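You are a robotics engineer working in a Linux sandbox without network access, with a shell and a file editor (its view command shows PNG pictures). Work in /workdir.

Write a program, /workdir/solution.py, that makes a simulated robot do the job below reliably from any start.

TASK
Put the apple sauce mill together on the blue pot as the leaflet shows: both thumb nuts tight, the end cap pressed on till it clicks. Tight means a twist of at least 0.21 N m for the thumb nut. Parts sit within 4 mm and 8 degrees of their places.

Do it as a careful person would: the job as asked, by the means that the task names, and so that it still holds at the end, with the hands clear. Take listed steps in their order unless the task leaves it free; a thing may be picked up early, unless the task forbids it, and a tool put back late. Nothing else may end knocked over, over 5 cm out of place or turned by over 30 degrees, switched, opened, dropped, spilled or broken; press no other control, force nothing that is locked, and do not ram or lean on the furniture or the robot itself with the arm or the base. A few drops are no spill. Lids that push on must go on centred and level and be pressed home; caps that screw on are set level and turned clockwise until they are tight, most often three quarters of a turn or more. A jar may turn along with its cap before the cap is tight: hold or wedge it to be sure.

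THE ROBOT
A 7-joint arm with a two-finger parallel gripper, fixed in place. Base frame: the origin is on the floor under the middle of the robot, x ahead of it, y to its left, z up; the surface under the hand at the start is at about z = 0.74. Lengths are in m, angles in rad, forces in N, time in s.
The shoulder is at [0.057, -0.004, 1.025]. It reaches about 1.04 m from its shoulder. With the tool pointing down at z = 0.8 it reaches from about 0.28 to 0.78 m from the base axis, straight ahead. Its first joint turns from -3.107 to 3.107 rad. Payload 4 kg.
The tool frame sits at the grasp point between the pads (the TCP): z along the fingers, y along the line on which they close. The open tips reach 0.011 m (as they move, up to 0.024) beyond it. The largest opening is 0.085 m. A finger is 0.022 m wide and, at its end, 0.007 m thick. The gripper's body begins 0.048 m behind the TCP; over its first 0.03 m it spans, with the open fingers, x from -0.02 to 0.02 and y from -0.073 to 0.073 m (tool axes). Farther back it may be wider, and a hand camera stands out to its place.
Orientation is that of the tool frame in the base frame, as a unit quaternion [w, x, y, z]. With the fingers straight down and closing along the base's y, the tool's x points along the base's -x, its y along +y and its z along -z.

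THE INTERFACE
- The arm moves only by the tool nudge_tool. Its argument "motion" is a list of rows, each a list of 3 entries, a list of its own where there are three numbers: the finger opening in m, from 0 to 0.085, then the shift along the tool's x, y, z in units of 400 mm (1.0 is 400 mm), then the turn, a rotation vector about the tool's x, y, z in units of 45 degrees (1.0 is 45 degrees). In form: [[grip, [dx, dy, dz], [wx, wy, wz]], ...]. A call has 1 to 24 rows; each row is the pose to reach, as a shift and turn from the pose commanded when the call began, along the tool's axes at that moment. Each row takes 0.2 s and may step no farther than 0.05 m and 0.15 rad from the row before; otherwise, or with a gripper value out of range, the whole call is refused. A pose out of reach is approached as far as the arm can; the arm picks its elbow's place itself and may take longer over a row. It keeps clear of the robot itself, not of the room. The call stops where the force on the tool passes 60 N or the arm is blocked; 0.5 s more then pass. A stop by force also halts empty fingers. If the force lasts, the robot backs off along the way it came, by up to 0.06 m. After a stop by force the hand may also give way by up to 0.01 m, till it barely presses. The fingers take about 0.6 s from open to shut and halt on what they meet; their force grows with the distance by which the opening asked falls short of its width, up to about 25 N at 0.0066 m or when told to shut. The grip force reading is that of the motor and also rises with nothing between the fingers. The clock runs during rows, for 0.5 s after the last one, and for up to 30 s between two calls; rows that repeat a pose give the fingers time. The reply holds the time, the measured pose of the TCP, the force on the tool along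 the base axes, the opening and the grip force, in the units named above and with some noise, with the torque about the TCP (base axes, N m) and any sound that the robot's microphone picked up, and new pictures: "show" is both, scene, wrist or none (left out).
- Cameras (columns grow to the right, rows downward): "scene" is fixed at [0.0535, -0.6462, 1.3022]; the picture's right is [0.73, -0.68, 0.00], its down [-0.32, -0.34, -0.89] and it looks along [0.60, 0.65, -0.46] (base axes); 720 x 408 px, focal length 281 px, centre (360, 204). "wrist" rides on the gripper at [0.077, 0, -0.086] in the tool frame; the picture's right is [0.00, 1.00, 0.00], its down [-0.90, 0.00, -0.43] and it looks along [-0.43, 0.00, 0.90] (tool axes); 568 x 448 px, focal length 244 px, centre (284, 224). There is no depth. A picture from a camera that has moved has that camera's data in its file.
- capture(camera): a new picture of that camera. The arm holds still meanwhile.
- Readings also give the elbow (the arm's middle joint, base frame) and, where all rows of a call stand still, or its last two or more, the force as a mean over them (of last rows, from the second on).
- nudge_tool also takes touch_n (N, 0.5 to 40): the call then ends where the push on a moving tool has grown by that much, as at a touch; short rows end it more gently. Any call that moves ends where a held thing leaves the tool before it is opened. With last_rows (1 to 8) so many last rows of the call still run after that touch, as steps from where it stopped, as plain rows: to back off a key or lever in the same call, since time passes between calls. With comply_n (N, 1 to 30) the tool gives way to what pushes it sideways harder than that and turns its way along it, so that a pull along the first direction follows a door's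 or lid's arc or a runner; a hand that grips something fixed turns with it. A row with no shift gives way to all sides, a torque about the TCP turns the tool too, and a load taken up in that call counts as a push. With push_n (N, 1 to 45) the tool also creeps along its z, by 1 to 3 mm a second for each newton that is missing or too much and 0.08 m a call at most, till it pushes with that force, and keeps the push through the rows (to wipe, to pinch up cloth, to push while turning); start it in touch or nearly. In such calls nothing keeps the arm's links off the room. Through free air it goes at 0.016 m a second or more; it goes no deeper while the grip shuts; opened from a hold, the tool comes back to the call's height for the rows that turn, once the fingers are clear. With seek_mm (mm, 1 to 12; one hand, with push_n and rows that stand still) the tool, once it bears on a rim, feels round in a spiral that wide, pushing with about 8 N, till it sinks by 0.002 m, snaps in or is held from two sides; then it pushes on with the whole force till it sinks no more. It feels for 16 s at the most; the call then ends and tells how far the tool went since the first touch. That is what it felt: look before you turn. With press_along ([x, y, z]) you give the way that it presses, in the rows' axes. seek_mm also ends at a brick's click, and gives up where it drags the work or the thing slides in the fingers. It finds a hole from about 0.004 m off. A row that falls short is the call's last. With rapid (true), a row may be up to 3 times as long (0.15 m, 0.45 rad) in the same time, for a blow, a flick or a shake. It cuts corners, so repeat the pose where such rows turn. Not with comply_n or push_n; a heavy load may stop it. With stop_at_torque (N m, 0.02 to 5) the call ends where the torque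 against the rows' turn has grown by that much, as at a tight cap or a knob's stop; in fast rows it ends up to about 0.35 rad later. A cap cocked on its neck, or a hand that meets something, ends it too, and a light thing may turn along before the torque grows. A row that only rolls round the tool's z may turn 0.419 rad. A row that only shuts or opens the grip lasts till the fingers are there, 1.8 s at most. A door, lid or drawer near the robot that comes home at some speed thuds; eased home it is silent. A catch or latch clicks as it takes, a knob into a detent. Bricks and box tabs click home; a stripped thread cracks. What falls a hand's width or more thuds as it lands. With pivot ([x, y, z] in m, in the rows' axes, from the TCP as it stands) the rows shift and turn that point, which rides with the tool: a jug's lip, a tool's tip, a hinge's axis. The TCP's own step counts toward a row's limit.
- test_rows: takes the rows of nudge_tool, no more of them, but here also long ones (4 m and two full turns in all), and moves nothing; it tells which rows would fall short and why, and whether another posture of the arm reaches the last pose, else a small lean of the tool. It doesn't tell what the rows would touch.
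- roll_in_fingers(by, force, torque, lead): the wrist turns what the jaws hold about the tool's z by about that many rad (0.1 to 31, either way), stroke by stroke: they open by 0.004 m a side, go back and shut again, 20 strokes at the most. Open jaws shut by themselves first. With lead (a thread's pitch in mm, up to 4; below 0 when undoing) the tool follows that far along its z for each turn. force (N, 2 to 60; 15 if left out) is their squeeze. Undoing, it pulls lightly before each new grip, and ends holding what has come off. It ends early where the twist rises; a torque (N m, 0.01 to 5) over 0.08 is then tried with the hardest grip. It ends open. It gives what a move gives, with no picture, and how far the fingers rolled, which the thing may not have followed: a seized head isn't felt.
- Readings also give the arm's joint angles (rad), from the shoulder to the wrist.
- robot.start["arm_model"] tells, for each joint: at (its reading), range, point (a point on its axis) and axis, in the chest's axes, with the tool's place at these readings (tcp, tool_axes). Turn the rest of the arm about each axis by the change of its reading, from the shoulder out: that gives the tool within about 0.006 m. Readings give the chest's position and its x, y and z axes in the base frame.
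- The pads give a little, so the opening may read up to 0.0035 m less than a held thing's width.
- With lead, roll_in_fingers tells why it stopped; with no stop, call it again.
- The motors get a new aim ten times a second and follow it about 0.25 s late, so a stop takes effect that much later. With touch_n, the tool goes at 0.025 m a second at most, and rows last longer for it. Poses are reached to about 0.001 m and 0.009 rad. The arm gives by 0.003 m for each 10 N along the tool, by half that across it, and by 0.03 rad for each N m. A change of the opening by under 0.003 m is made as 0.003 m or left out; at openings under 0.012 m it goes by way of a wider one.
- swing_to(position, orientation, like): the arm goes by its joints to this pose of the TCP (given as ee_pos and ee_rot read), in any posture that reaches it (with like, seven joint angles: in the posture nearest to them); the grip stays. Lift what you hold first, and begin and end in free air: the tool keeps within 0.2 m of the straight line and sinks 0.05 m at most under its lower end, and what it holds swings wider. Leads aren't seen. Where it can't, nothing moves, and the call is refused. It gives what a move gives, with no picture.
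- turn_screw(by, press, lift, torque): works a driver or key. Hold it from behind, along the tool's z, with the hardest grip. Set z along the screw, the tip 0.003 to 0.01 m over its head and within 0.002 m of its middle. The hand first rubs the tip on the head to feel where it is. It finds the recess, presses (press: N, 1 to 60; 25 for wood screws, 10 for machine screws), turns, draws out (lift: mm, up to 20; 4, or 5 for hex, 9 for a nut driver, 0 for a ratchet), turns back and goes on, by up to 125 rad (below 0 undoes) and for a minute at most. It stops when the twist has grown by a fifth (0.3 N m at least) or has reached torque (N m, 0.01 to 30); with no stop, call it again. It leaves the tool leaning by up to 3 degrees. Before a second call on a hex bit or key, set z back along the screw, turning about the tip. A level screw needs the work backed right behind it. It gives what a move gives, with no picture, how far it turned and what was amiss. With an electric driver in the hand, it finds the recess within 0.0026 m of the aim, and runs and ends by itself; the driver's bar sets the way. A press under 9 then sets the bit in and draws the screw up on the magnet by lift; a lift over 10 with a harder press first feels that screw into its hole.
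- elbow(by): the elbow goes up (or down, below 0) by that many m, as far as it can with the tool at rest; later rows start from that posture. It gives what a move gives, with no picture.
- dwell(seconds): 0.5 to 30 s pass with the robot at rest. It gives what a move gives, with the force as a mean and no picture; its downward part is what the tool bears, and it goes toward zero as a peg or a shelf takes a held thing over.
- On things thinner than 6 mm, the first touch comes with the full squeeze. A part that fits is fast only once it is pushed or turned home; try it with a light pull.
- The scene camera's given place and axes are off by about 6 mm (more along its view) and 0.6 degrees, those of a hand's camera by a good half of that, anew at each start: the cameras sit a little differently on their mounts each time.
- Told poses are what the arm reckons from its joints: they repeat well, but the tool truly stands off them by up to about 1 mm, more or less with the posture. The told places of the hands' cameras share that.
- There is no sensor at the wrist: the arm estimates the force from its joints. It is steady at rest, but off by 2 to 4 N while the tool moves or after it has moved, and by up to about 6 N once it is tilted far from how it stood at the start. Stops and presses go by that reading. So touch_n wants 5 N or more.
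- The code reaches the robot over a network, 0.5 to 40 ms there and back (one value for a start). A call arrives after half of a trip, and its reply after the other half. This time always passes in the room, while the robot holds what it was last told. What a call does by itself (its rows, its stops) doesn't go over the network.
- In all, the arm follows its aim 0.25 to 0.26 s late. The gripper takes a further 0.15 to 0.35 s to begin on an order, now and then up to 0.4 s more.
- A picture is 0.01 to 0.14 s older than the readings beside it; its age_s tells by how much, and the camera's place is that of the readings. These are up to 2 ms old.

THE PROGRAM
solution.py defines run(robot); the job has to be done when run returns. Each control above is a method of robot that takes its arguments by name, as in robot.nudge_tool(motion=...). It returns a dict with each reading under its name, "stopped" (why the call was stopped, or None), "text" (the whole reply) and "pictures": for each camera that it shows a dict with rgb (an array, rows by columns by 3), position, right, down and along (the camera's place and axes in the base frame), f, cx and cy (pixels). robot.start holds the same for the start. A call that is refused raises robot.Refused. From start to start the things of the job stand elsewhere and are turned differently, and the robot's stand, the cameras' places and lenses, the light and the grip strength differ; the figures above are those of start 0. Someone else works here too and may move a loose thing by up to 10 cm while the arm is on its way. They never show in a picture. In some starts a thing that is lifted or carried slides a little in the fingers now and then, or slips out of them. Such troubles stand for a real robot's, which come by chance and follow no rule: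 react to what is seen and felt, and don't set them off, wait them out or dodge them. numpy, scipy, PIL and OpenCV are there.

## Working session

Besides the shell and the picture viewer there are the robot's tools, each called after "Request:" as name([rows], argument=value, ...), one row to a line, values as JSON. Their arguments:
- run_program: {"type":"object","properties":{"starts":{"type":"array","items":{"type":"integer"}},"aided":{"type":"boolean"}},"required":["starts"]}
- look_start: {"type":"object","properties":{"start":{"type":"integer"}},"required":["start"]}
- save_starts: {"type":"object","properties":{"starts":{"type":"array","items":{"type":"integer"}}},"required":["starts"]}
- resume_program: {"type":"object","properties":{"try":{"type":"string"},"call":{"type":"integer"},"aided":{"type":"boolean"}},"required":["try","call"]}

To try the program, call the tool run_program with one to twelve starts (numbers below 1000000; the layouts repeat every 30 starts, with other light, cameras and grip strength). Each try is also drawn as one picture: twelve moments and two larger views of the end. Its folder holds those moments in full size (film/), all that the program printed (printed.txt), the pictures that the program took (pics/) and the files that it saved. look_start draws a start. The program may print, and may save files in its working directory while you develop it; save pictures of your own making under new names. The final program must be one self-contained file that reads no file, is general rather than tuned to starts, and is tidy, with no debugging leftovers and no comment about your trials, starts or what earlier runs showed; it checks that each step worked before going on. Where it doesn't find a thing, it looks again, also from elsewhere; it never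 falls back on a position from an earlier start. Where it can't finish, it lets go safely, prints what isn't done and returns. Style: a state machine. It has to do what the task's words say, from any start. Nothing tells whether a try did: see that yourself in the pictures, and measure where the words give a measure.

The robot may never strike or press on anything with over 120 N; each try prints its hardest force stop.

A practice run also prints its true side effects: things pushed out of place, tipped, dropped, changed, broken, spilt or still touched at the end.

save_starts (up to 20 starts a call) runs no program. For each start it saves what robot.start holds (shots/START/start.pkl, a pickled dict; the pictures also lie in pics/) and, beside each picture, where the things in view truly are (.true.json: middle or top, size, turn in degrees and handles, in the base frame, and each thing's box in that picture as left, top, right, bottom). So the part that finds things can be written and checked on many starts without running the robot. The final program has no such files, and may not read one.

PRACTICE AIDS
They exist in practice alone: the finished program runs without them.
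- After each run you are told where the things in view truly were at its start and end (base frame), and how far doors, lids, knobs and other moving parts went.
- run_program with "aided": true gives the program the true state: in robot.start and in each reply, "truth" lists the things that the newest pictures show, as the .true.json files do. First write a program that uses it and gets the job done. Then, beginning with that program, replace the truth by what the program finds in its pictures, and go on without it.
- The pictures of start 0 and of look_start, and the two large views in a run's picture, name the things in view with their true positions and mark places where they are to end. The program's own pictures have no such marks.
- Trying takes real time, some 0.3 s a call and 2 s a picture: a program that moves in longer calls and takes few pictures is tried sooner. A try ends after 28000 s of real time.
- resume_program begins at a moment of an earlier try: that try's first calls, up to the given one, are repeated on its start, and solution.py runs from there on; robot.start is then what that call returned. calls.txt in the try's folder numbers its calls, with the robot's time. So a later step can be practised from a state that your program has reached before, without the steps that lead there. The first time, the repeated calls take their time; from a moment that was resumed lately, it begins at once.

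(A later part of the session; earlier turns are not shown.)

```bash
cd /workdir && cat src/50_planner.py; cat dev/trace.py dev/fast.py dev/log.sh dev/v.py dev/lib.py
```

```text
# ---------------------------------------------------------------- ways to hold the parts

Handle = namedtuple("Handle", "point floor top width round cost", defaults=(True, 0.0))
Hold = namedtuple("Hold", "tool width opening pitch cost")
Move = namedtuple("Move", "name hold goal purpose cost")

ALL_ROUND = np.radians(np.arange(0, 360, 15))
PITCHES = np.radians([0, 8, -8, 16, -16, 24, -24, 32, -32, 45, -45, 60, -60])
SLANTS = np.radians(np.arange(-172.5, 181, 7.5))
HANDLES = {
    "disc": [Handle((0, 0, 13), 5, 20, 20)],
    "rotor": [Handle((0, 0, 57), 45, 73, 10), Handle((0, 0, 45), 33, 73, 10, cost=0.5)],
    "sleeve": [Handle((0, 0, 17), 10, 30, 20.8)],
    "bar": [Handle((x, 0, 6), 2, 10, 24, False, abs(x) / 20) for x in (0, 50, -50, 85, -85)],
    "nut": [Handle((0, 0, 11), 3.5, 17, 26.6)],
    "crank": [Handle((0, 0, 7), 2, 12, 22, False), Handle((64, 0, 28), 16, 37, 23.7, cost=3.0)],
    "cap": [Handle((0, 0, 8), 2, 15, 18.6)],
}


def pinch(handle, heading, pitch, depth, cost, along=0):
    """A hold with the finger tips depth (mm) beyond a point that lies along (mm) above the handle's."""
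    width = MM * handle.width
    tool = tool_at(MM * (handle.point + along * UP), heading, pitch) @ shift(z=MM * depth - tip_of(width))
    return Hold(tool, width, width + 0.016, pitch, handle.cost + cost)


def upright_pinches(handle):
    """Holds on an upright part, as deep as the handle's floor allows."""
    out = []
    for pitch in PITCHES:
        room = handle.point[2] - handle.floor - 11 * abs(np.sin(pitch))
        depth = max(room / np.cos(pitch), 2.5)
        out += [pinch(handle, heading, pitch, depth, 1.5 * pitch ** 2, depth * np.cos(pitch) - room)
                for heading in ALL_ROUND[::1 if handle.round else 12]]
    return out


def purchase(handle, hold):
    """How much (mm) of the line that the pads press on lies well inside them."""
    x, y, z = handle.point
    heights = np.arange(2 * z - handle.top, handle.top, 0.5)
    line = apply(inv(hold.tool), MM * np.c_[np.tile((x, y), (len(heights), 1)), heights])
    inside = np.minimum(tip_of(hold.width) - line[:, 2], 0.0135 - np.abs(line[:, 0]))
    return 0.5 * ramp(inside, 0.001, 0.005).sum()


def deepest(kind, handle, axes, along, up):
    """How deep (mm) fingers with these axes can pinch a part that lies with that side up."""
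    side, across, fingers = np.abs(up @ axes)
    height = (handle.point + along * UP) @ up - (kind.shape.point @ up).min() / MM
    return (height - 11 * side - (handle.width / 2 + 7) * across) / fingers - fingers


def turning_pinches(kind, handle, up):
    """Holds on a part that lies with that side up; some leave room to set it down a quarter turn round."""
    out = []
    headings = ALL_ROUND[::1 if up[2] > -0.9 else 2] + np.arctan2(up[1], up[0]) if handle.round else (0, np.pi)
    for heading, pitch in product(headings, SLANTS):
        axes = tool_at((0, 0, 0), heading, pitch)[:3, :3]
        side, across, fingers = up @ axes
        if abs(across) > 0.55 or fingers > -0.4:
            continue
        turned = unit(np.cross(axes[:, 1], up))
        turned *= -np.sign(turned @ axes[:, 2])
        for along in (-3, 0, 3, 6):
            depths = {min(8, deepest(kind, handle, axes, along, up))}
            if abs(side) > 0.4:
                depths.add(min(*depths, deepest(kind, handle, axes, along, turned)))
            out += [pinch(handle, heading, pitch, depth, 1 + fingers + 2 * abs(across), along) for depth in depths]
    rated = [(hold, purchase(handle, hold)) for hold in out]
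    return [hold._replace(cost=hold.cost + 3 * ramp(length, 10, 1)) for hold, length in rated if length > 1]


def wall_holds(radius, height, slope, width, pitches):
    """Holds on the rim of a round wall (mm) that leans outward by slope."""
    return [Hold(rot_z(a) @ shift(MM * radius, 0, MM * height) @ rot_y(slope) @ tool_at((0, 0, 0), side, pitch)
                 @ shift(z=0.008), MM * width, 0.03, 0.0, 6 * pitch ** 2)
            for a in ALL_ROUND for side in (np.pi / 2, -np.pi / 2) for pitch in pitches]


def clear_of_part(name, holds):
    tree = cKDTree(KINDS[name].cloud)
    out = []
    for hold in holds:
        balls = hand_balls(hold.opening)
        if (tree.query(apply(hold.tool, balls[:, :3]))[0] - balls[:, 3]).min() > 0:
            out.append(hold)
    return out


UPRIGHT_HOLDS = {name: clear_of_part(name, holds) for name, holds in {
    "pot": wall_holds(75.3, 78, 0, 4.7, (0, 0.25, -0.25, 0.5, -0.5)),
    "hopper": wall_holds(85.75, 66, 0.518, 2.5, (0, 0.25, -0.25)),
    **{name: [hold for handle in handles for hold in upright_pinches(handle)] for name, handles in HANDLES.items()},
}.items()}


def above_table(A, hold):
    """Whether the tool at A comes from above and its shut finger tips stay off the table."""
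    return A[2, 2] < -0.4 and apply(A, finger_ends(hold.width))[:, 2].min() > TABLE


def holds_for(name, T):
    if lean_of(T) < 1 or name not in HANDLES:
        return [hold for hold in UPRIGHT_HOLDS[name] if above_table(T @ hold.tool, hold)]
    holds = [hold for handle in HANDLES[name] for hold in turning_pinches(KINDS[name], handle, T[2, :3])]
    return clear_of_part(name, [hold for hold in holds if above_table(T @ hold.tool, hold)])


# ---------------------------------------------------------------- planning

HEADROOM = 0.125
ROOMY = 0.018


def way_in(T):
    """How far back along the fingers the approach to a grasp begins."""
    return float(np.clip((TABLE + HEADROOM + 0.024 - T[2, 3]) / max(-T[2, 2], 0.1), 0.06, 0.2))


def effort(*poses):
    """How awkward the worst of these poses is for the arm; infinite if one is out of reach."""
    worst = 0.0
    for T in poses:
        q = joints_for(T)
        if q is None:
            return np.inf
        worst = max(worst, strain(q) + 3 * max(0.65 - q[3], 0) + 0.8 * np.exp(-(q[5] / 0.3) ** 2))
    return worst


def load_balls(name, T):
    points = apply(T, thinned(KINDS[name].cloud, 0.012))
    return np.c_[points, np.full(len(points), 0.005)]


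class Room:
    """What the hand has to keep clear of: the table and parts, and, less exactly known, clutter and a fence."""

    def __init__(self, clouds, clutter, fence):
        self.parts, self.clutter = (cKDTree(np.vstack([[(0, 0, -9.0)], *c])) for c in (clouds, [clutter]))
        self.fence = fence

    def gaps(self, poses, balls):
        """At each pose, the least gap to what is known exactly, and to the rest."""
        poses = np.asarray(poses)
        at = balls[:, :3] @ poses[:, :3, :3].transpose(0, 2, 1) + poses[:, None, :3, 3]
        height = at[..., 2] - TABLE
        hard = np.minimum(self.parts.query(at, distance_upper_bound=0.07)[0], height)
        soft = np.minimum(self.clutter.query(at, distance_upper_bound=0.07)[0],
                          np.minimum(self.fence[0] + 0.5 * height - at[..., 0], self.fence[1] - at[..., 1]))
        return (hard - balls[:, 3]).min(axis=1), (soft - balls[:, 3]).min(axis=1)

    def crowding(self, poses, balls):
        hard, soft = (gap.min() for gap in self.gaps(poses, balls))
        return np.inf if hard < 0.0008 else 0.3 * ramp(hard, 0.012, 0) + 200 * max(0.006 - soft, 0)

    def pick_cost(self, name, T, hold):
        """The cost of going in to a part at T and drawing it out again."""
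        A = T @ hold.tool
        cost = hold.cost + effort(A, drawn_back(A, way_in(A)))
        if np.isfinite(cost):
            way = [drawn_back(A, s) for s in (0, 0.008, 0.02, 0.035, 0.055, 0.08, way_in(A))]
            cost += self.crowding(way, hand_balls(hold.opening))
        if np.isfinite(cost) and name != "pot":
            cloud = apply(T, KINDS[name].cloud[::3])
            out = cloud - np.arange(0.008, 0.07, 0.006)[:, None, None] * A[:3, 2]
            if self.parts.query(out, distance_upper_bound=0.003)[0].min() < 0.0025:
                return np.inf
        return cost

    def place_cost(self, hold, goal, entry):
        """The cost of lowering a held part from entry above goal, letting go and drawing back."""
        A = goal @ hold.tool
        if not above_table(A, hold):
            return np.inf
        way = [A, lifted(A, entry + 0.012), drawn_back(A, 0.06)]
        cost = effort(*way)
        if np.isfinite(cost):
            way += [lifted(A, 0.015), lifted(A, 0.04), drawn_back(A, 0.02), drawn_back(A, 0.04)]
            cost += self.crowding(way, hand_balls(hold.opening))
        return cost

    def righting_cost(self, kind, T):
        """How hard it would be to take a part that lies at T slantwise from its top end, so as to right it."""
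        at = apply(T, kind.middle) * [1, 1, 0] + (TABLE + 0.03) * UP
        side = np.arctan2(T[1, 2], T[0, 2]) if T[2, 2] > -0.99 else bearing(at) + np.pi / 2
        options = [tool_at(at, side + turn, tilt) for turn, tilt in ((0, -0.85), (np.pi, 0.85))]
        return min(effort(A, drawn_back(A, 0.15)) + self.crowding([A, drawn_back(A, 0.06)], hand_balls(0.045)) for A in options)

    def best_move(self, name, T, purpose, goals, entry=0.02, there=None):
        """The cheapest way to bring a part from T to one of goals(hold), which gives (pose, extra cost); or None."""
        kind = kind_of(name)
        picks = sorted(((self.pick_cost(kind, T, hold), hold) for hold in holds_for(kind, T)), key=lambda pick: pick[0])
        best, least = None, np.inf
        for cost, hold in picks:
            for goal, extra in goals(hold) if cost + 0.2 < least else ():
                if cost + extra + 0.2 < least:
                    total = cost + extra + (there or self).place_cost(hold, goal, entry)
                    if total < least:
                        total += 0.15 * np.abs(joints_for(T @ hold.tool) - joints_for(goal @ hold.tool))[4:].sum()
                    if total < least:
                        best, least = Move(name, hold, goal, purpose, total), total
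        return best

    def swings(self, a, b, balls):
        """The postures by which to swing from a to b and the least gap on the way; the wrist may turn over aside."""
        best, widest = [b], -np.inf
        for postures in [[b]] + [[np.r_[side, a[1:]], np.r_[side, b[1:]], b] for side in (0.0, -0.3)]:
            way = np.concatenate([np.linspace(p, q, 40 // len(postures)) for p, q in zip([a] + postures, postures)])
            hard, soft = self.gaps([tool_for(q) for q in way], balls)
            gap = min(hard.min(), soft.min() - min(soft[0], soft[-1], 0) + 0.012)
            if gap > widest + 0.003:
                best, widest = postures, gap
            if gap > ROOMY or np.abs(a - b)[4:].max() < 1:
                break
        return best, widest

    def route(self, start, joints, goal, balls):
        """Two poses, over start and over goal, between which the arm can swing freely; None if there are none."""
        best, widest = None, 0.002
        for z in np.arange(min(start[2, 3], goal[2, 3]), 1.12, 0.02):
            ends = raised(start, z), raised(goal, z)
            if ends[0] is None or ends[1] is None:
                continue
            if any(np.linalg.norm((low - high)[:2, 3]) > 0.001 and self.gaps(between(low, high, 0.01, 1), balls)[0].min() < -0.002
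                   for low, high in zip((start, goal), ends)):
                continue
            a = joints + joints_for(ends[0], joints) - joints_for(start, joints)
            gap = self.swings(a, posture_over(goal, ends[1], joints), balls)[1]
            if gap > ROOMY:
                return ends
            if gap > widest + 0.002:
                best, widest = ends, gap
        return best

    def stations_round(self, point, size):
        """Poses from which the camera has a clear, slanting look at a point, from as many sides as can be had."""
        options = []
        for heading in bearing(point) + ALL_ROUND[::2]:
            for tilt, cost in ((-0.35, 0), (-0.15, 0.5), (0.8, 0.8), (0.3, 1.2)):
                T = drawn_back(tool_at(point, heading, tilt), 0.09 + size)
                eye = (T @ CAMERA)[:3, 3]
                sight = point + np.linspace(size + 0.005, 0.15, 30)[:, None] * unit(eye - point)
                if min(self.gaps([T], hand_balls(0.085))) > 0.012 and self.parts.query(sight)[0].min() > 0.004:
                    options.append((cost + effort(T), T, np.arctan2(*(eye - point)[1::-1])))
        chosen = []
        for cost, T, side in sorted(options, key=lambda option: option[0]):
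            if cost < 3 and all(abs(wrap(side - other)) > 1.2 for _, other in chosen):
                chosen.append((T, side))
        return sorted((T for T, _ in chosen), key=lambda T: joints_for(T)[6])


def posture_over(goal, above, joints):
    """The joint angles at a pose above goal from which the arm comes down to its best posture there."""
    posture = joints_for(goal)
    return joints_for(above, joints if posture is None else posture)


def raised(T, z):
    """T lifted to a height, and drawn toward the shoulder as far as the arm's reach demands."""
    if z <= T[2, 3]:
        return T
    T = lifted(T, z - T[2, 3])
    inward = unit((SHOULDER - T[:3, 3]) * [1, 1, 0])
    return next(filter(within_reach, (moved(T, inward * s) for s in np.arange(0, 0.12, 0.005))), None)


def kind_of(name):
    return name.split()[-1]


# ---------------------------------------------------------------- the mill and the table

STEPS = ("hopper", "disc", "rotor", "sleeve", "bar", "first nut", "second nut", "crank", "cap")
SEATS = {"hopper": (59, 23), "disc": (62, 10), "rotor": (67, 15), "sleeve": (94, 68), "bar": (125, 37),
         "nut": (141, 6), "crank": (139, 23), "cap": (152, 10)}
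NUT_GRIP = 0.028
UPRIGHT_REACH = 0.683


class World:
    """Where things are believed to be, and the choice of what to move next."""

    def __init__(self, start):
        self.poses = {}
        self.fitted = []
        self.parked = set()
        self.clutter = np.zeros((0, 3))
        self.fence = (1.2, max(start[1, 3] + 0.1, 0.27))
        self.front = 0.4

    def pending(self):
        return [name for name in STEPS if name not in self.fitted]

    def cloud(self, name, T=None):
        return apply(self.poses[name] if T is None else T, KINDS[kind_of(name)].cloud)

    def room(self, without=(), more=()):
        clouds = [self.cloud(name) for name in self.poses if name not in without]
        return Room(clouds + list(more), self.clutter, self.fence)

    def mark_out(self):
        """The parts stand on the table and clear of the walls, which bounds where the hand may go."""
        middles = np.array([T[:3, 3] for T in self.poses.values()])
        far = max(self.cloud(name)[:, 0].max() for name in self.poses)
        self.fence = (far + 0.03, max(middles[:, 1].max() + 0.115, self.fence[1]))
        self.front = middles[:, 0].min()

    def mill(self):
        """The pot with all that has been fitted, as one shape in the pot's frame."""
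        return sum((SHAPES[kind_of(name)].placed(inv(self.poses["pot"]) @ self.poses[name]) for name in self.fitted),
                   SHAPES["pot"])

    def move_mill(self, T):
        change = T @ inv(self.poses["pot"])
        for name in ["pot", *self.fitted]:
            self.poses[name] = change @ self.poses[name]

    def seat(self, name, pot=None):
        """Where a part belongs; those on the shaft follow the disc and the rotor as they were seen to sit."""
        pot = self.poses["pot"] if pot is None else pot
        x = {"first nut": STUD, "second nut": -STUD}.get(name, 0)
        T = pot @ shift(MM * x, 0, MM * SEATS[kind_of(name)][0])
        guide, weight = {"rotor": ("disc", 1), "sleeve": ("rotor", 1), "bar": ("rotor", 0.5), "crank": ("rotor", 1),
                         "cap": ("rotor", 1)}.get(name, (None, 0))
        if guide in self.fitted:
            T = moved(T, weight * (self.poses[guide] - pot)[:3, 3] * [1, 1, 0])
        return T

    def finished_mill(self, pot, before=None):
        steps = STEPS[:STEPS.index(before)] if before else STEPS
        return [self.cloud("pot", pot)] + [self.cloud(name, self.seat(name, pot)) for name in steps]

    def fitting(self, name, room):
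        """The move that takes a part straight to its seat."""
        seat = self.seat(name)

        def goals(hold):
            if KINDS[kind_of(name)].period:
                return [(seat @ rot_z(a), 0) for a in (0, np.pi)]
            ahead = bearing(seat[:3, 3]) - yaw_of(seat @ hold.tool)
            return [(seat @ rot_z(ahead + a), 0) for a in (0, 0.5, -0.5, 1.0, -1.0, 1.57, -1.57, 2.2, -2.2)]

        return room.best_move(name, self.poses[name], "fit", goals, MM * SEATS[kind_of(name)][1])

    def free_spots(self, name, room):
        """Places within easy reach where a part has room, the roomiest first, each with a cost."""
        x, y = np.meshgrid(np.arange(self.front, 0.72, 0.02), np.arange(-0.6, self.fence[1] - 0.12, 0.02))
        spots = np.array([p for p in np.c_[x.ravel(), y.ravel(), np.full(x.size, TABLE)] if 0.33 < radius(p) < 0.64])
        gap = np.min([tree.query(lifted_spots)[0] for tree in (room.parts, room.clutter)
                      for lifted_spots in (spots + z * UP for z in (0.01, 0.07, 0.13))], axis=0)
        gap -= np.linalg.norm(KINDS[kind_of(name)].cloud[:, :2], axis=1).max()
        cost = 3 * ramp(gap, 0.07, 0) + 2 * np.linalg.norm(spots - self.poses["pot"][:3, 3], axis=1)
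        out = []
        for i in np.argsort(cost):
            if gap[i] > 0.012 and len(out) < 5 and all(np.linalg.norm(spots[i] - p) > 0.06 for p, _ in out):
                out.append((spots[i], cost[i]))
        return out

    def parking(self, name, room, keep_free=()):
        """The move that stands a part on a free spot: upright, else so that it will be easy to right."""
        T, kind = self.poses[name], KINDS[kind_of(name)]
        there = self.room([name], [*self.finished_mill(self.poses["pot"]), *keep_free])
        spots = self.free_spots(name, there)
        righting = {}

        def still_to_do(goal, spot):
            key = (*spot, *np.round(3 * goal[:3, 2]))
            if key not in righting:
                righting[key] = min(there.righting_cost(kind, goal), 6)
            return righting[key]

        def goals(hold):
            stands = [(np.eye(4), 0)]
            if lean_of(T) > 2.3:
                halfway = np.pi / 2 if kind.period == 0 else 1.0
                stands.append((pose(turn=-hold.tool[:3, 1] * np.sign(hold.pitch) * halfway), 3))
            if lean_of(T) > 1:
                stands.append((T, 14 if name in self.parked else 8))
            for P, extra in stands:
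                P = moved(P, -apply(P, kind.middle) * [1, 1, 0] - apply(P, kind.cloud)[:, 2].min() * UP)
                A = lifted(P @ hold.tool, TABLE)
                if above_table(A, hold) and apply(A, CAMERA[:3, 3])[2] > TABLE + 0.03:
                    for spot, cost in spots:
                        for a in ALL_ROUND[::2]:
                            goal = pose(spot) @ rot_z(bearing(spot) + a - yaw_of(A)) @ P
                            yield goal, cost + extra + (still_to_do(goal, spot) if lean_of(goal) > 1.1 else 0)

        return room.best_move(name, T, "park", goals, there=there)

    def in_the_way(self, points, margin, but=()):
        """The loose parts that come within margin of these points."""
        tree = cKDTree(points)
        return [name for name in self.poses if name not in (*but, "pot", *self.fitted)
                and tree.query(self.cloud(name), distance_upper_bound=margin)[0].min() < margin]

    def pot_in_reach(self, pot, slack=0.0):
        return max(radius(apply(pot, (MM * x, 0, 0))) for x in (STUD, -STUD)) < UPRIGHT_REACH + slack

    def dragging(self):
        """The pull that brings both studs under the upright hand, or the move that clears its way."""
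        pot, room, alone = self.poses["pot"], self.room(["pot"]), self.room(list(self.poses))
        outline = thinned(self.cloud("pot"), 0.008)
        options = []
        for hold in UPRIGHT_HOLDS["pot"]:
            way = unit((pot @ hold.tool - pot)[:3, 3] * [1, 1, 0])
            length = next((s for s in np.arange(0.01, 0.2, 0.005) if self.pot_in_reach(moved(pot, s * way), -0.005)), None)
            if length is None:
                continue
            goal = moved(pot, length * way)
            swept = np.vstack([outline + s * way for s in np.linspace(0, length + 0.005, 12)[1:]])
            blockers = self.in_the_way(swept, 0.01)
            cost = room.pick_cost("pot", pot, hold) + alone.place_cost(hold, goal, 0) + 25 * length + 2 * len(blockers)
            cost += 0.05 * np.sum(room.clutter.query(swept, distance_upper_bound=0.006)[0] < 1)
            options.append((Move("pot", hold, goal, "drag", cost), blockers, swept))
        for move, blockers, swept in sorted(options, key=lambda option: option[0].cost)[:6]:
            if np.isfinite(move.cost):
                move = self.parking(blockers[0], self.room(blockers[:1]), [swept]) if blockers else move
                if move:
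                    return move
        return None

    def uncovering(self, name, margin):
        """The move that takes away another part which lies over this one or within margin of it."""
        above = np.vstack([self.cloud(name)[::2] + z * UP for z in np.arange(0.006, 0.1, 0.006)])
        others = self.in_the_way(above, margin, [name])
        return next(filter(None, (self.parking(other, self.room([other]), [above]) for other in others)), None)

    def next_move(self):
        """What to move next, or None if no way is found."""
        name, pot = self.pending()[0], self.poses["pot"]
        if not self.fitted:
            if not self.pot_in_reach(pot, 0.004):
                return self.dragging()
            for later in STEPS[1:]:
                if later in self.poses and later not in self.parked and lean_of(self.poses[later]) < 1:
                    if not self.fitting(later, self.room(STEPS, self.finished_mill(pot, later))):
                        move = self.parking(later, self.room([later]))
                        if move:
                            return move
        move = self.uncovering(name, 0.004) if lean_of(self.poses[name]) < 0.1 else None
        if move:
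            return move
        direct = self.fitting(name, self.room([name])) if lean_of(self.poses[name]) < 1 else None
        if direct and (direct.cost < 3 or name in self.parked or name == "hopper"):
            return direct
        return self.parking(name, self.room([name])) or direct or self.uncovering(name, 0.04)


# ================= dev tracing
import time, pickle, sys, os
np.set_printoptions(precision=1,suppress=True,linewidth=200)
_NAMES={'mill pot':'pot','mill hopper':'hopper','sieve disc':'disc','mill rotor':'rotor','spacer sleeve':'sleeve','bridge bar':'bar','mill crank':'crank','thumb nut':'nut','end cap':'cap'}
_T={'clock':0,'n':0,'job':None,'pic':0,'truth':None}
import builtins
_log=open('log.txt','w',buffering=1)
def _p(*a): builtins.print('[%4.0f #%d]'%(_T['clock'],_T['n']),*a,file=_log)
def print(*a):
    _p('>>>',*a)
    if not str(a[0]).endswith(('in place','is tight')): builtins.print(str(a[0])[:110])
_take=Hand.take
def take(self,r):
    _take(self,r);_T['clock']=r.get('clock',0);_T['n']+=1
    extra=[l for l in self.text.split('\n') if l and not l.startswith(('clock','ee_','ft_','wrist_t','grip_w','grasp_f','joint','elbow','chest'))]
    if 'left the tool' in self.text and _T['job']: _p('  DROP',_T['job'].move.name,self.tool[:3,3]*1e3,'from pot %.0f'%(np.linalg.norm((self.tool-_T['job'].world.poses['pot'])[:2,3])*1e3))
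    if extra: _p('  TXT',' / '.join(extra)[:420],'| z%.1f F'%(self.tool[2,3]*1e3),self.force,'w%.1f'%(self.width*1e3))
Hand.take=take
_look=Hand.look
def look(self):
    o=self.robot.capture(camera='wrist');pc=o['pictures']['wrist'];_T['n']+=1
    view=View(pc,self.width,self.mount);self.bias=(view.told@inv(CAMERA))[:3,3]-self.reading[:3,3]
    j=_T['job'];_T['pic']+=1;_T['truth']=o.get('truth');view.id=_T['pic']
    pc=dict(pc);pc['rgb']=cv2.imencode('.png',pc['rgb'])[1]
    pickle.dump(dict(pc=pc,tool=self.tool,width=self.width,mount=self.mount,truth=o.get('truth'),poses=dict(j.world.poses),fitted=list(j.world.fitted),held=j.held,move=j.move and (j.move.name,tuple(j.move.hold),j.move.goal,j.move.purpose),state=_T.get('state')),open('v%03d.pkl'%_T['pic'],'wb'))
    return view
Hand.look=look
def _wrap(name):
    f=getattr(Job,name)
    def g(self,*a,**k):
        _T['job']=self;_T['state']=name;t=time.process_time()
        if name not in('choose','grasp','carry','release','seat'): _p(name.upper(),self.move.name if self.move and name in('approach',) else '')
        r=f(self,*a,**k)
        if name=='choose' and r==self.approach:
            m=self.move;_p('MOVE',m.purpose,m.name,'pitch %.0f cost %.1f'%(np.degrees(m.hold.pitch),m.cost),'lean %.0f>%.0f'%(np.degrees(lean_of(self.world.poses[m.name])),np.degrees(lean_of(m.goal))),'from',self.world.poses[m.name][:3,3]*1e3,'to',m.goal[:3,3]*1e3)
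        if name=='survey':
            _p('  found',{k:(v[:3,3]*1e3).round().astype(int).tolist()+([round(np.degrees(lean_of(v)))] if lean_of(v)>.05 else []) for k,v in self.world.poses.items() if k not in self.world.fitted},'cpu %.0f'%(time.process_time()-t))
            pickle.dump(dict(self.world.__dict__,mount=self.hand.mount),open('world%03d.pk'%_T['pic'],'wb'))
        return r
    g.__name__=name;setattr(Job,name,g)
for _n in 'survey examine choose approach grasp drag carry set_down seat release tighten press recover finish give_up'.split(): _wrap(_n)
def _d(A,B): return np.r_[(B-A)[:3,3]*1e3,np.degrees(A[:3,:3]@turn_between(A,B))]
_fitted=fitted
_depth=[0]
def fitted(views,kind,T,*a,**k):
    r=_fitted(views,kind,T,*a,**k)
    if not _depth[0] and kind.name!='ears': _p('  fit',kind.name,'v',views[-1].id,_d(T,r[0]),'share %.2f'%r[1])
    return r
_confirmed=confirmed
def confirmed(views,kind,T,**k):
    _depth[0]+=1;r=_confirmed(views,kind,T,**k);_depth[0]-=1
    if not _depth[0]: _p('  conf',kind.name,'v',views[-1].id,_d(T,r[0]),'sure %.2f'%r[1])
    return r
_search=search
def search(views,kind,*a,**k):
    _depth[0]+=1;r=_search(views,kind,*a,**k);_depth[0]-=1
    _p('  search',kind.name,'%.2f'%r[1],None if r[0] is None else r[0][:3,3]*1e3,'' if r[0] is None else 'lean %.0f yaw %.0f'%(np.degrees(lean_of(r[0])),np.degrees(yaw_of(r[0]))))
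    return r
_held=held_pose
def held_pose(view,kind,taken):
    r=_held(view,kind,taken);c=shift(z=-.016)@r[0]@_T['job'].move.hold.tool@shift(z=.016)
    _p('  held v',view.id,_d(np.eye(4),c),'share %.2f w%.1f'%(r[1],view.opening*1e3));return r
_cal=calibrated
def calibrated(v,t):
    r=_cal(v,t);_p('  mount',np.r_[r[0][:3,3],turn_between(np.eye(4),r[0])]*1e3,'%.2f'%r[1]);return r
_mp=Job.mill_pose
def mill_pose(self,views,*a,**k):
    r=_mp(self,views,*a,**k);_p('  mill v',views[-1].id,_d(self.world.poses['pot'],r[0])[[0,1,5]],'share %.2f'%r[1]);return r
Job.mill_pose=mill_pose
_line=Hand.line
def line(self,goal,**k):
    r=_line(self,goal,**k);j=_T['job']
    if k.get('touch_n') and j and j.held is not None: _p('  lowered',(self.tool@j.held-j.move.goal)[:3,3]*1e3,'stop' if self.stopped else 'free')
    elif not self.stopped and distance(self.tool,goal)>.002 and k.get('rest',1): _p('  short by',(goal-self.tool)[:3,3]*1e3)
    return r
Hand.line=line
_swing=Hand.swing
def swing(self,goal,q):
    q0=self.joints.copy()
    n=_T["n"];r=_swing(self,goal,q)
    if r and np.abs(self.joints-q).max()>.3: _p('  swing ended at',self.joints,'not',q)
    return r
Hand.swing=swing

def _tighten(self):
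    self.loose_nuts.pop(0);return self.choose
Job.tighten=_tighten
#!/bin/bash
# log.sh RUN_start  : compact log
grep -v "TXT mean force: [^/]*$" /workdir/runs/$1/log.txt | sed -E 's/the force on the tool changed by as much as was asked; the commanded pose now lies on the row.s line, as far along as the tool got/TOUCH/; s/mean force: [^/]*\/ //; s/ +/ /g; s/\[ /[/g' | cut -c1-${2:-200}
exec(open('/workdir/dev/lib.py').read())
if __name__=='__main__':
    ids=eval(sys.argv[2]);z=float(sys.argv[3]) if len(sys.argv)>3 else 1
    box=eval(sys.argv[5]) if len(sys.argv)>5 else None
    ims=[draw(loadv(sys.argv[1],i),z,len(sys.argv)<5 or sys.argv[4]=='1',box) for i in ids]
    cv2.imwrite('/workdir/pics/a.png',grid(ims,min(len(ims),max(1,1750//ims[0].shape[1]))))
exec(open('/workdir/dev/data.py').read())
def loadv(run,i):
    d=pickle.load(open(f'/workdir/runs/{run}/v{i:03d}.pkl','rb'));pc=dict(d['pc']);pc['rgb']=cv2.imdecode(pc['rgb'],1)
    v=View(pc,d['width'],d['mount']);v.id=i;d['view']=v;return d
def draw(d,zoom=1.0,marks=True,box=None):
    v=d['view'];im=bright(v.rgb);x0,y0,x1,y1=box or (0,0,568,448)
    im=cv2.resize(im[y0:y1,x0:x1],None,fx=zoom,fy=zoom,interpolation=cv2.INTER_CUBIC)
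    P=dict(d['poses'])
    if d['held'] is not None: P[d['move'][0]]=d['tool']@d['held']
    for n,T in P.items() if marks else ():
        cov=[apply(U,SHAPES[kind_of(m)].triangles) for m,U in P.items() if m!=n and distance(U,T)<.2]
        i,uv,_,w=v.edges(SHAPES[kind_of(n)],inv(v.camera)@T,cover=np.concatenate(cov) if cov else None)
        col=(0,255,255) if d['held'] is not None and n==d['move'][0] else (255,255,0)
        for p in ((uv-[x0,y0]+.5)*zoom-.5)[::2]: cv2.circle(im,(int(p[0]*16),int(p[1]*16)),10,col,-1,cv2.LINE_AA,4)
    cv2.putText(im,'%d %s'%(v.id,d['state']),(4,16),0,.55,(0,0,255),2);return im
def crops(run,ids,P,half=.025,size=240,marks=False):
    out=[]
    for i in ids:
        d=loadv(run,i);v=d['view'];uv=v.project(np.array(P));r=int(half*v.f/max(apply(inv(v.camera),P)[2],.02))
        u,w=np.round(uv).astype(int)
        if r<u<568-r and r<w<448-r and v.free[w,u]: out.append(cv2.resize(draw(d,size/(2*r),marks,(u-r,w-r,u+r,w+r)),(size,size)))
    return out
np.set_printoptions(precision=2,suppress=True,linewidth=200)
```

```bash
cd /workdir && dev/log.sh 025_start22 210 | grep -v "fit \|held v\|mill v\|lowered" | head -90
```

```text
[0 #1] SURVEY 
[28 #19] search pot 0.50 [740.7 103.8 740. ] lean 0 yaw -93
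[49 #31] search bar 0.52 [463.2 -39.6 740. ] lean 0 yaw -119
[49 #31] mount [4. -1.4 1.8 0.6 -3.6 -9.4] 0.71
[49 #31] conf pot v 10 [-0.7 -2.6 0. 0. 0. 0.5] sure 0.71
[49 #31] search hopper 0.59 [724.7 375.4 740. ] lean 0 yaw -90
[49 #31] search bar 0.81 [466.6 -40.3 740. ] lean 0 yaw 61
[49 #31] search sleeve 0.70 [496.7 244.1 740. ] lean 0 yaw 0
[49 #31] search cap 0.66 [558.6 -303.5 740. ] lean 0 yaw 0
[49 #31] search nut 0.73 [843.8 261.5 740. ] lean 0 yaw 0
[49 #31] search nut 0.67 [565.5 388.5 740. ] lean 0 yaw 0
[49 #31] search crank 0.53 [775.4 -185.9 740. ] lean 0 yaw -131
[49 #31] search rotor 0.26 [607.4 -635.7 743.9] lean 2 yaw -43
[49 #31] search rotor 0.55 [541.5 85.5 740. ] lean 32 yaw -70
[49 #31] search rotor 0.27 [755.4 -600.2 761. ] lean 100 yaw -179
[49 #31] search rotor 0.55 [541.5 85.5 740.1] lean 32 yaw -70
[49 #31] search disc 0.73 [626.2 -123.6 740. ] lean 0 yaw 0
[49 #31] found {'pot': [740, 101, 740], 'hopper': [725, 375, 740], 'bar': [467, -40, 740], 'sleeve': [497, 244, 740], 'cap': [559, -304, 740], 'first nut': [844, 261, 740], 'second nut': [566, 388, 740], 'crank
[49 #31] EXAMINE 
[92 #39] conf hopper v 12 [0.3 0.3 0. 0. 0. 0.1] sure 0.59
[92 #39] search hopper 0.59 [725. 375.7 740. ] lean 0 yaw -90
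[92 #39] search hopper 0.61 [725.5 375.6 739.3] lean 0 yaw -90
[92 #39] MOVE drag pot pitch 0 cost 1.3 lean 0>0 from [740. 101.2 740. ] to [704.3 83. 740. ]
[92 #39] APPROACH pot
[108 #43] conf pot v 13 [-0.1 -0.2 0. 0. 0. -0.1] sure 0.57
[109 #45] conf pot v 14 [0. -0.1 0. 0. 0. -0. ] sure 0.54
[114 #47] DRAG 
[120 #51] conf pot v 15 [-0.2 -1. 0. 0. 0. -1.9] sure 0.56
[120 #51] APPROACH hopper
[128 #55] conf hopper v 16 [-0.2 0.2 0. 0. 0. 0.2] sure 0.56
[129 #57] conf hopper v 17 [0.2 -0.2 0. 0. 0. 0.2] sure 0.49
[147 #69] TXT stopped in row 9: TOUCH | z858.6 F [-2.6 -1. -0.6] w4.1
[150 #72] >>> the hopper is in place
[150 #72] APPROACH disc
[156 #76] conf disc v 22 [0.2 -0. 0. 0. 0. 0. ] sure 0.51
[158 #78] conf disc v 23 [-0.1 -0.3 0. 0. 0. 0. ] sure 0.55
[176 #90] TXT stopped in row 6: TOUCH | z830.5 F [-1.5 0. 1.8] w20.8
[179 #93] >>> the disc is in place
[179 #93] APPROACH rotor
[184 #97] conf rotor v 28 [-0.8 -0. -0.1 -0.1 0.4 -0.3] sure 0.37
[186 #99] conf rotor v 29 [-0.1 0. -0.1 0. 0. -0. ] sure 0.24
[186 #99] >>> approach: the rotor is not where it was
[186 #99] RECOVER 
[190 #101] SURVEY 
[214 #120] conf bar v 35 [-0. -0. 0. 0. 0. 0.] sure 0.75
[214 #120] conf sleeve v 35 [-0.3 0.2 0. 0. 0. 0. ] sure 0.69
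[214 #120] conf cap v 35 [-0.2 -0.1 0. 0. 0. 0. ] sure 0.67
[214 #120] conf nut v 35 [0.1 -0.2 0. 0. 0. 0. ] sure 0.71
[214 #120] conf nut v 35 [0. 0.3 0. 0. 0. 0. ] sure 0.70
[214 #120] conf crank v 35 [0.1 -0.1 0. 0. 0. 0. ] sure 0.50
[214 #120] search rotor 0.24 [600. -656.3 740.4] lean 12 yaw 129
[214 #120] search rotor 0.49 [541.3 85.4 739.7] lean 32 yaw -70
[214 #120] search rotor 0.27 [752.2 -593.5 767.9] lean 100 yaw 179
[214 #120] search rotor 0.27 [752.8 -596.1 765.7] lean 100 yaw 180
[214 #120] found {'pot': [706, 83, 740], 'bar': [467, -40, 740], 'sleeve': [496, 244, 740], 'cap': [558, -304, 740], 'first nut': [844, 261, 740], 'second nut': [566, 389, 740], 'crank': [776, -186, 740], 'roto
[214 #120] EXAMINE 
[248 #132] conf rotor v 39 [0.3 0.4 1.1 0.4 -0.1 0. ] sure 0.52
[248 #132] search rotor 0.33 [542.9 85.3 738.1] lean 29 yaw -71
[248 #132] search rotor 0.52 [541.7 85.8 740.8] lean 32 yaw -70
[248 #132] search rotor 0.17 [562.4 102.6 763.6] lean 103 yaw -28
[248 #132] search rotor 0.52 [541.7 85.8 740.8] lean 32 yaw -70
[248 #132] APPROACH rotor
[257 #136] conf rotor v 40 [-1.1 -0.3 -1. -0.7 0.8 0.2] sure 0.34
[259 #138] conf rotor v 41 [-0.3 0. -0.2 -0.1 0.5 0.2] sure 0.20
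[259 #138] >>> approach: the rotor is not where it was
[259 #138] RECOVER 
[262 #140] SURVEY 
[286 #159] conf bar v 47 [-0.4 -0.3 0. 0. 0. -0.1] sure 0.75
[286 #159] conf sleeve v 47 [-0.1 0.1 0. 0. 0. 0. ] sure 0.68
[286 #159] conf cap v 47 [-0.1 0.2 0. 0. 0. 0. ] sure 0.66
[286 #159] conf nut v 47 [-0.2 0.1 0. 0. 0. 0. ] sure 0.71
[286 #159] conf nut v 47 [0.1 0.1 0. 0. 0. 0. ] sure 0.68
[286 #159] conf crank v 47 [-0.4 0. 0. 0. 0. 0.1] sure 0.48
[286 #159] search rotor 0.25 [597.6 -641.1 741.8] lean 2 yaw -120
[286 #159] search rotor 0.49 [541.3 85.6 739.9] lean 32 yaw -70
[286 #159] search rotor 0.27 [751.1 -595.3 768.6] lean 101 yaw 179
[286 #159] search rotor 0.27 [746. -585.9 780.8] lean 104 yaw 178
[286 #159] found {'pot': [706, 83, 740], 'bar': [466, -41, 740], 'sleeve': [496, 244, 740], 'cap': [558, -303, 740], 'first nut': [844, 261, 740], 'second nut': [566, 389, 740], 'crank': [775, -186, 740], 'roto
[286 #159] EXAMINE 
[323 #171] conf rotor v 51 [0.2 0.1 1. 0.5 0.1 0.3] sure 0.51
[323 #171] search rotor 0.23 [549.5 88.2 740.6] lean 17 yaw -72
[323 #171] search rotor 0.51 [541.5 85.8 740.9] lean 33 yaw -70
[323 #171] search rotor 0.18 [575.3 73.8 760. ] lean 105 yaw -147
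[323 #171] search rotor 0.51 [541.6 85.7 740.8] lean 32 yaw -70
[323 #171] APPROACH rotor
[333 #175] conf rotor v 52 [-0.5 -0.1 -1. -0.5 -0. -0.6] sure 0.37
[335 #177] conf rotor v 53 [-0.2 0. -0.3 -0. -0. -0. ] sure 0.28
[341 #181] >>> grasp: the rotor does not sit in the fingers as it should
[341 #181] RECOVER 
[344 #184] SET_DOWN 
```

```bash
cd /workdir && export OMP_NUM_THREADS=1 && dev/log.sh 025_start22 210 | grep "held v" | head; python dev/v.py 025_start22 '[28,29,54]' 1 1
```

```text
[135 #61] held v 18 [1.7 0.7 1.3 -1.1 -0.8 -1.6] share 0.66 w4.1
[141 #65] held v 19 [1.4 0.6 1.3 -1.1 -0.8 -1.3] share 0.64 w4.1
[144 #67] held v 20 [1.3 0.6 1.3 -1.1 -0.8 -1.3] share 0.66 w4.1
[164 #82] held v 24 [-0. -0.1 0.1 -0. 0. -0. ] share 0.68 w20.8
[170 #86] held v 25 [0.1 -0. -0.1 -0. 0.1 -0.1] share 0.67 w20.8
[173 #88] held v 26 [0.1 0. -0.3 -0. -0. 0. ] share 0.69 w20.8
[341 #181] held v 54 [0.2 0.1 -0.5 0.1 0.2 -0.7] share 0.29 w10.0
[344 #185] held v 55 [0.1 0. -0.5 0.3 0.1 -0.9] share 0.53 w10.0
[698 #369] held v 111 [-0.1 0.4 -0.3 0.2 0.3 0.4] share 0.27 w10.0
[702 #373] held v 112 [0.2 -0. -0.4 0.2 0.5 -0.7] share 0.72 w10.0
```

View /workdir/pics/a.png

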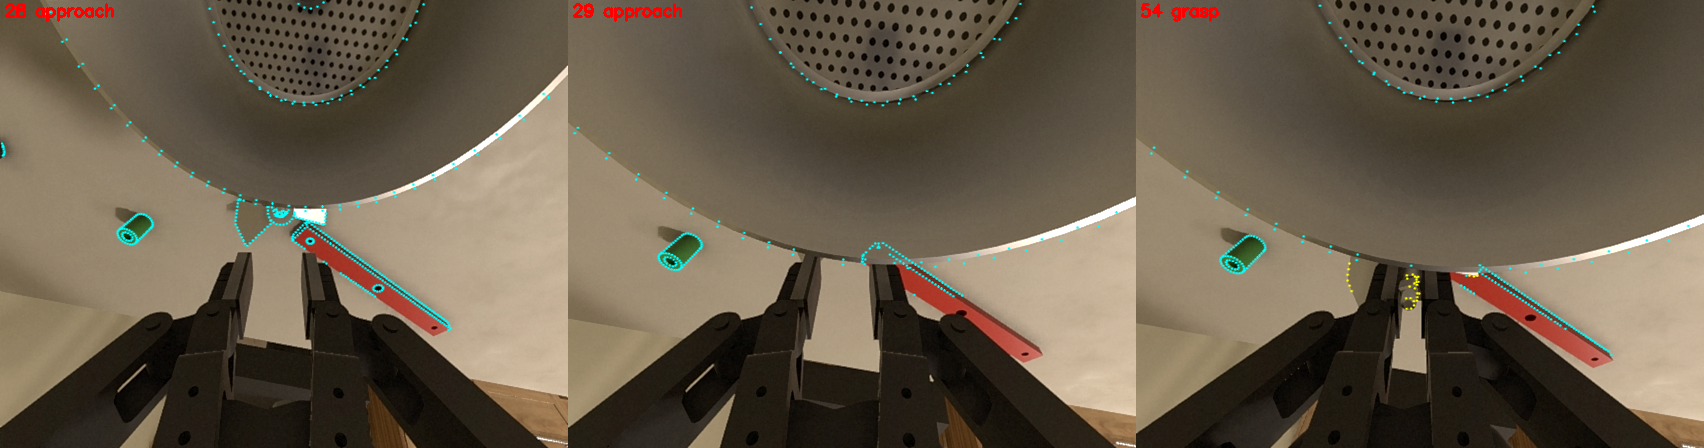

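```bash
cd /workdir && dev/log.sh 025_start24 190 | grep -v "search\|conf \|SURVEY\|EXAMINE" | sed -n 1,150p
```

```text
[50 #31] mount [1.8 0.8 6. 2.5 2.3 -7.1] 0.78
[50 #31] found {'pot': [644, 11, 740], 'hopper': [642, 337, 740], 'bar': [497, -12, 740], 'sleeve': [324, 220, 740], 'cap': [385, -25, 740], 'first nut': [446, 152, 740], 'second nut': [366,
[92 #37] MOVE fit hopper pitch 0 cost 0.6 lean 0>0 from [642.3 337. 740. ] to [644. 10.6 799. ]
[92 #37] APPROACH hopper
[115 #47] held v 15 [-3.2 0.9 1.1 -1. 0.9 1.5] share 0.70 w4.0
[120 #51] held v 16 [-3.4 1. 1.1 -1. 1. 1.5] share 0.70 w4.0
[120 #51] mill v 16 [-0. -0.3 0. ] share 0.67
[123 #53] held v 17 [-3.1 0.9 1.3 -1. 0.9 1.4] share 0.68 w4.0
[123 #53] mill v 17 [0. 0.2 -0. ] share 0.58
[126 #55] TXT stopped in row 9: TOUCH | z858.3 F [0.9 -1.4 -1.3] w4.0
[126 #55] lowered [0.4 0.1 -1. ] stop
[129 #58] fit hopper v 18 [0.7 -2.1 0. 0. 0. -0.3] share 0.50
[129 #58] >>> the hopper is in place
[129 #58] MOVE fit disc pitch -8 cost 0.4 lean 0>0 from [495.8 -217.5 740. ] to [644. 10.6 802. ]
[129 #58] APPROACH disc
[145 #68] held v 21 [-0.5 0.2 0.4 0.2 -0.2 0.2] share 0.66 w20.8
[151 #72] held v 22 [-0.3 0.2 0.3 -0. 0. -0.1] share 0.62 w20.8
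[151 #72] mill v 22 [-0.4 1.6 -0. ] share 0.59
[154 #74] held v 23 [-0.3 0.2 0.1 0. -0. -0. ] share 0.71 w20.8
[154 #74] mill v 23 [0.4 0.4 -0. ] share 0.44
[156 #76] TXT stopped in row 6: TOUCH | z832.0 F [0.2 -0.5 1.4] w20.8
[156 #76] lowered [0.2 0.6 -0.1] stop
[160 #79] fit disc v 24 [-0.2 0.4 0. 0. 0. 0. ] share 0.70
[160 #79] >>> the disc is in place
[160 #79] MOVE fit rotor pitch -8 cost 0.4 lean 1>0 from [391.1 -215.6 740.5] to [643.8 13. 807. ]
[160 #79] APPROACH rotor
[173 #89] held v 27 [-0.5 0.1 0.3 0.3 0.3 -0.1] share 0.68 w9.9
[180 #93] held v 28 [-0.3 0.1 2.7 0.2 0.3 -0.9] share 0.62 w9.9
[180 #93] mill v 28 [-0.9 0.9 -0. ] share 0.58
[183 #95] held v 29 [-0. 0.1 2.4 0.2 0. -0.9] share 0.59 w9.9
[183 #95] mill v 29 [0.3 -0.2 0. ] share 0.46
[186 #97] TXT stopped in row 7: TOUCH | z879.3 F [-0.3 1. 2.3] w9.9
[186 #97] lowered [0.3 0.2 -0.4] stop
[189 #100] fit rotor v 30 [0.2 -0. 0. 0. 0. 0.7] share 0.63
[189 #100] >>> the rotor is in place
[189 #100] MOVE fit sleeve pitch -8 cost 0.2 lean 0>0 from [323.8 219.6 740. ] to [643.5 13.6 834. ]
[189 #100] APPROACH sleeve
[202 #110] held v 33 [-0.3 0.1 0.8 -0. -0.5 0. ] share 0.67 w21.1
[208 #114] held v 34 [-0.2 0.2 0.8 -0.1 -0. 0. ] share 0.57 w21.1
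[208 #114] mill v 34 [-0.6 0.8 -0. ] share 0.54
[210 #116] held v 35 [-0.2 0.3 0.8 -0.2 -0.2 0. ] share 0.52 w21.1
[210 #116] mill v 35 [0.1 -0.3 -0. ] share 0.49
[216 #118] TXT stopped in row 21: TOUCH | z868.9 F [-0.9 0.1 2.7] w21.1
[216 #118] lowered [0.2 -0. -0.9] stop
[219 #121] fit sleeve v 36 [0.3 0.3 0. 0. 0. 0. ] share 0.53
[219 #121] >>> the sleeve is in place
[219 #121] MOVE fit bar pitch -8 cost 0.9 lean 0>0 from [496.5 -11.6 740. ] to [642.9 13.9 865. ]
[219 #121] APPROACH bar
[236 #131] held v 39 [-0.2 0.1 1.3 0. 0.3 0.1] share 0.91 w24.1
[241 #135] held v 40 [-0.2 0.1 1. 0. 0.4 0.1] share 0.84 w24.1
[241 #135] mill v 40 [0.5 0.5 0. ] share 0.57
[243 #137] held v 41 [-0.2 0.1 1. 0.1 0.4 0. ] share 0.82 w24.1
[243 #137] mill v 41 [-0.1 0.1 -0. ] share 0.53
[246 #139] TXT stopped in row 7: TOUCH | z913.9 F [1.4 0.6 2.2] w24.1
[246 #139] lowered [0.4 -0.4 21.2] stop
[247 #141] held v 42 [-0.1 0.1 0.9 0. 0.5 0.1] share 0.81 w24.1
[247 #141] mill v 42 [0.4 0.1 -0. ] share 0.50
[251 #143] TXT stopped in row 7: TOUCH | z913.8 F [0.7 0.5 0.7] w24.1
[251 #143] lowered [0.8 0.2 21.2] stop
[252 #145] held v 43 [-0.1 0.1 0.9 -0. 0.5 0.1] share 0.81 w24.1
[252 #145] mill v 43 [-0.1 -0.2 -0. ] share 0.51
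[255 #147] TXT stopped in row 7: TOUCH | z913.6 F [-0.7 0.3 0.7] w24.1
[255 #147] lowered [0.3 -0.4 21. ] stop
[256 #149] held v 44 [-0.2 0.1 0.9 0. 0.6 0.1] share 0.83 w24.1
[256 #149] mill v 44 [0. 0.3 0. ] share 0.49
[260 #151] TXT stopped in row 8: TOUCH | z913.3 F [-0.1 -0.3 1.3] w24.1
[260 #151] lowered [0.5 -0.6 20.7] stop
[261 #153] held v 45 [-0.2 0.1 0.9 0.1 0.6 0.1] share 0.82 w24.1
[261 #153] mill v 45 [0.1 -0.3 -0. ] share 0.47
[264 #155] TXT stopped in row 7: TOUCH | z913.7 F [1. 0.8 1.7] w24.1
[264 #155] lowered [1.8 0.3 21.2] stop
[266 #157] held v 46 [-0.2 0.1 0.8 -0. 0.6 0.1] share 0.83 w24.1
[266 #157] mill v 46 [-0. 0.4 -0. ] share 0.53
[269 #159] TXT stopped in row 8: TOUCH | z913.8 F [-0.4 0.3 0.7] w24.1
[269 #159] lowered [-0.7 -0.9 21.3] stop
[270 #161] held v 47 [-0. 0.1 0.7 0. 0.6 0.1] share 0.83 w24.1
[270 #161] mill v 47 [-0.1 -0.4 -0. ] share 0.48
[273 #163] TXT stopped in row 8: TOUCH | z913.4 F [0.7 0.3 0.8] w24.1
[273 #163] lowered [1. 0.2 21. ] stop
[275 #165] held v 48 [-0.1 0.1 0.8 -0. 0.6 0.1] share 0.83 w24.1
[275 #165] mill v 48 [-0. 0.3 -0. ] share 0.55
[278 #167] TXT stopped in row 7: TOUCH | z914.0 F [-1.1 0. 1.2] w24.1
[278 #167] lowered [0.4 -0.6 21.5] stop
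[279 #169] held v 49 [-0.1 0.1 0.7 0.1 0.6 0. ] share 0.83 w24.1
[279 #169] mill v 49 [-0.1 -0.1 0. ] share 0.50
[282 #171] TXT stopped in row 7: TOUCH | z913.8 F [0.7 -0.9 2.2] w24.1
[282 #171] lowered [1.5 1.1 21.4] stop
[284 #173] held v 50 [-0.1 0.1 0.7 0. 0.6 0.1] share 0.84 w24.1
[284 #173] mill v 50 [0.3 -0. -0. ] share 0.51
[287 #175] TXT stopped in row 9: TOUCH | z906.5 F [0.6 -0.6 2.1] w24.1
[287 #175] lowered [-0.3 -2.2 14.2] stop
[289 #177] held v 51 [-0.1 0.1 0.7 0.1 0.4 0. ] share 0.83 w24.1
[289 #177] mill v 51 [-0.4 0.2 0. ] share 0.51
[292 #179] TXT stopped in row 7: TOUCH | z913.3 F [-0.6 0. 1.3] w24.1
[292 #179] lowered [1.4 -1.3 21. ] stop
[293 #181] held v 52 [-0. 0.1 0.6 0. 0.6 0.1] share 0.81 w24.1
[293 #181] mill v 52 [0.1 -0. -0. ] share 0.54
[296 #183] TXT stopped in row 7: TOUCH | z913.6 F [0.2 1.3 2.4] w24.1
[296 #183] lowered [-1.3 1.6 21.3] stop
[298 #184] >>> seat: the bar does not go in
[298 #184] RECOVER 
[303 #187] SET_DOWN 
[303 #188] held v 53 [-0.3 0.1 1.1 0.1 0.4 0. ] share 0.91 w24.1
[308 #190] TXT stopped in row 10: TOUCH | z766.9 F [0.4 0.9 2.6] w24.1
[308 #190] lowered [1. 0.1 -0.8] stop
[312 #193] MOVE fit bar pitch -8 cost 0.9 lean 0>0 from [497.5 -11.8 740. ] to [643.5 14.7 865. ]
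[312 #193] APPROACH bar
[323 #203] held v 57 [-0.6 0.1 1.8 0.1 -0.1 0.1] share 0.91 w24.1
[328 #207] held v 58 [-0.6 0.1 1.6 0.1 -0. 0.1] share 0.84 w24.1
[328 #207] mill v 58 [0.2 -0.1 -0. ] share 0.55
[330 #209] held v 59 [-0.5 0.1 1.5 0.1 -0. 0.1] share 0.84 w24.1
[330 #209] mill v 59 [-0.2 -0.1 0. ] share 0.49
[333 #211] TXT stopped in row 7: TOUCH | z914.1 F [0.3 -0.8 1.7] w24.1
[333 #211] lowered [0.1 -0.6 21.1] stop
[335 #213] held v 60 [-0.6 0.1 1.5 0.1 0.1 0.1] share 0.82 w24.1
[335 #213] mill v 60 [-0.1 0.4 0. ] share 0.52
[338 #215] TXT stopped in row 7: TOUCH | z914.0 F [-0.8 -1.3 1.8] w24.1
[338 #215] lowered [1. -0.4 20.8] stop
[339 #217] held v 61 [-0.4 0.1 1.4 0.1 0.1 0.1] share 0.82 w24.1
[339 #217] mill v 61 [-0.1 -0.1 0. ] share 0.52
[342 #219] TXT stopped in row 7: TOUCH | z914.2 F [-0.7 -0.3 0.8] w24.1
[342 #219] lowered [-0.1 -0.1 21.2] stop
[344 #221] held v 62 [-0.5 0.1 1.4 0.1 0.1 0.1] share 0.83 w24.1
[344 #221] mill v 62 [0.1 -0.1 -0. ] share 0.57
[347 #223] TXT stopped in row 7: TOUCH | z914.5 F [0.9 0.3 2.7] w24.1
[347 #223] lowered [0.4 -0.3 21.5] stop
[348 #225] held v 63 [-0.6 0.1 1.4 0.1 0.2 0.1] share 0.82 w24.1
[348 #225] mill v 63 [-0.2 -0.2 -0. ] share 0.54
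[351 #227] TXT stopped in row 7: TOUCH | z913.9 F [0.4 1.2 1.3] w24.1
[351 #227] lowered [1. -0.5 20.8] stop
[352 #229] held v 64 [-0.6 0.1 1.5 -0. 0.2 0.1] share 0.81 w24.1
[352 #229] mill v 64 [-0.1 -0.1 -0. ] share 0.66
[356 #231] TXT stopped in row 7: TOUCH | z914.1 F [0.2 -0.5 1.3] w24.1
[356 #231] lowered [-0. -0.3 21. ] stop
[357 #233] held v 65 [-0.4 0.1 1.3 -0. 0.2 0.1] share 0.82 w24.1
[357 #233] mill v 65 [0. -1.1 0. ] share 0.68
[360 #235] TXT stopped in row 7: TOUCH | z914.0 F [0.4 -0.9 3.5] w24.1
[360 #235] lowered [-0.1 0.8 21.1] stop
[361 #237] held v 66 [-0.4 0.1 1.3 0.1 0.2 0.1] share 0.82 w24.1
[361 #237] mill v 66 [-0.1 -0.9 -0. ] share 0.33
[365 #239] TXT stopped in row 9: TOUCH | z907.0 F [2.8 0.8 3.3] w24.1
[365 #239] lowered [0.6 -0.5 14.1] stop
[366 #241] held v 67 [-0.4 0.1 1.2 0. 0.3 0. ] share 0.82 w24.1
[366 #241] mill v 67 [6. -3.2 0.5] share 0.26
[369 #243] TXT stopped in row 3: TOUCH | z929.2 F [1.4 -0.1 2.4] w24.1
[369 #243] lowered [1.7 2.7 36.3] stop
[370 #245] held v 68 [-0.3 0.1 1.2 -0.1 0.2 0. ] share 0.81 w24.1
[370 #245] mill v 68 [0. 0.2 -0. ] share 0.17
[370 #245] >>> seat: the mill is not where it was
[370 #245] RECOVER 
```

```bash
cd /workdir && export OMP_NUM_THREADS=1 && python dev/v.py 025_start24 '[18,22,41,50]' 1.5 1
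```

```text
(no output)
```

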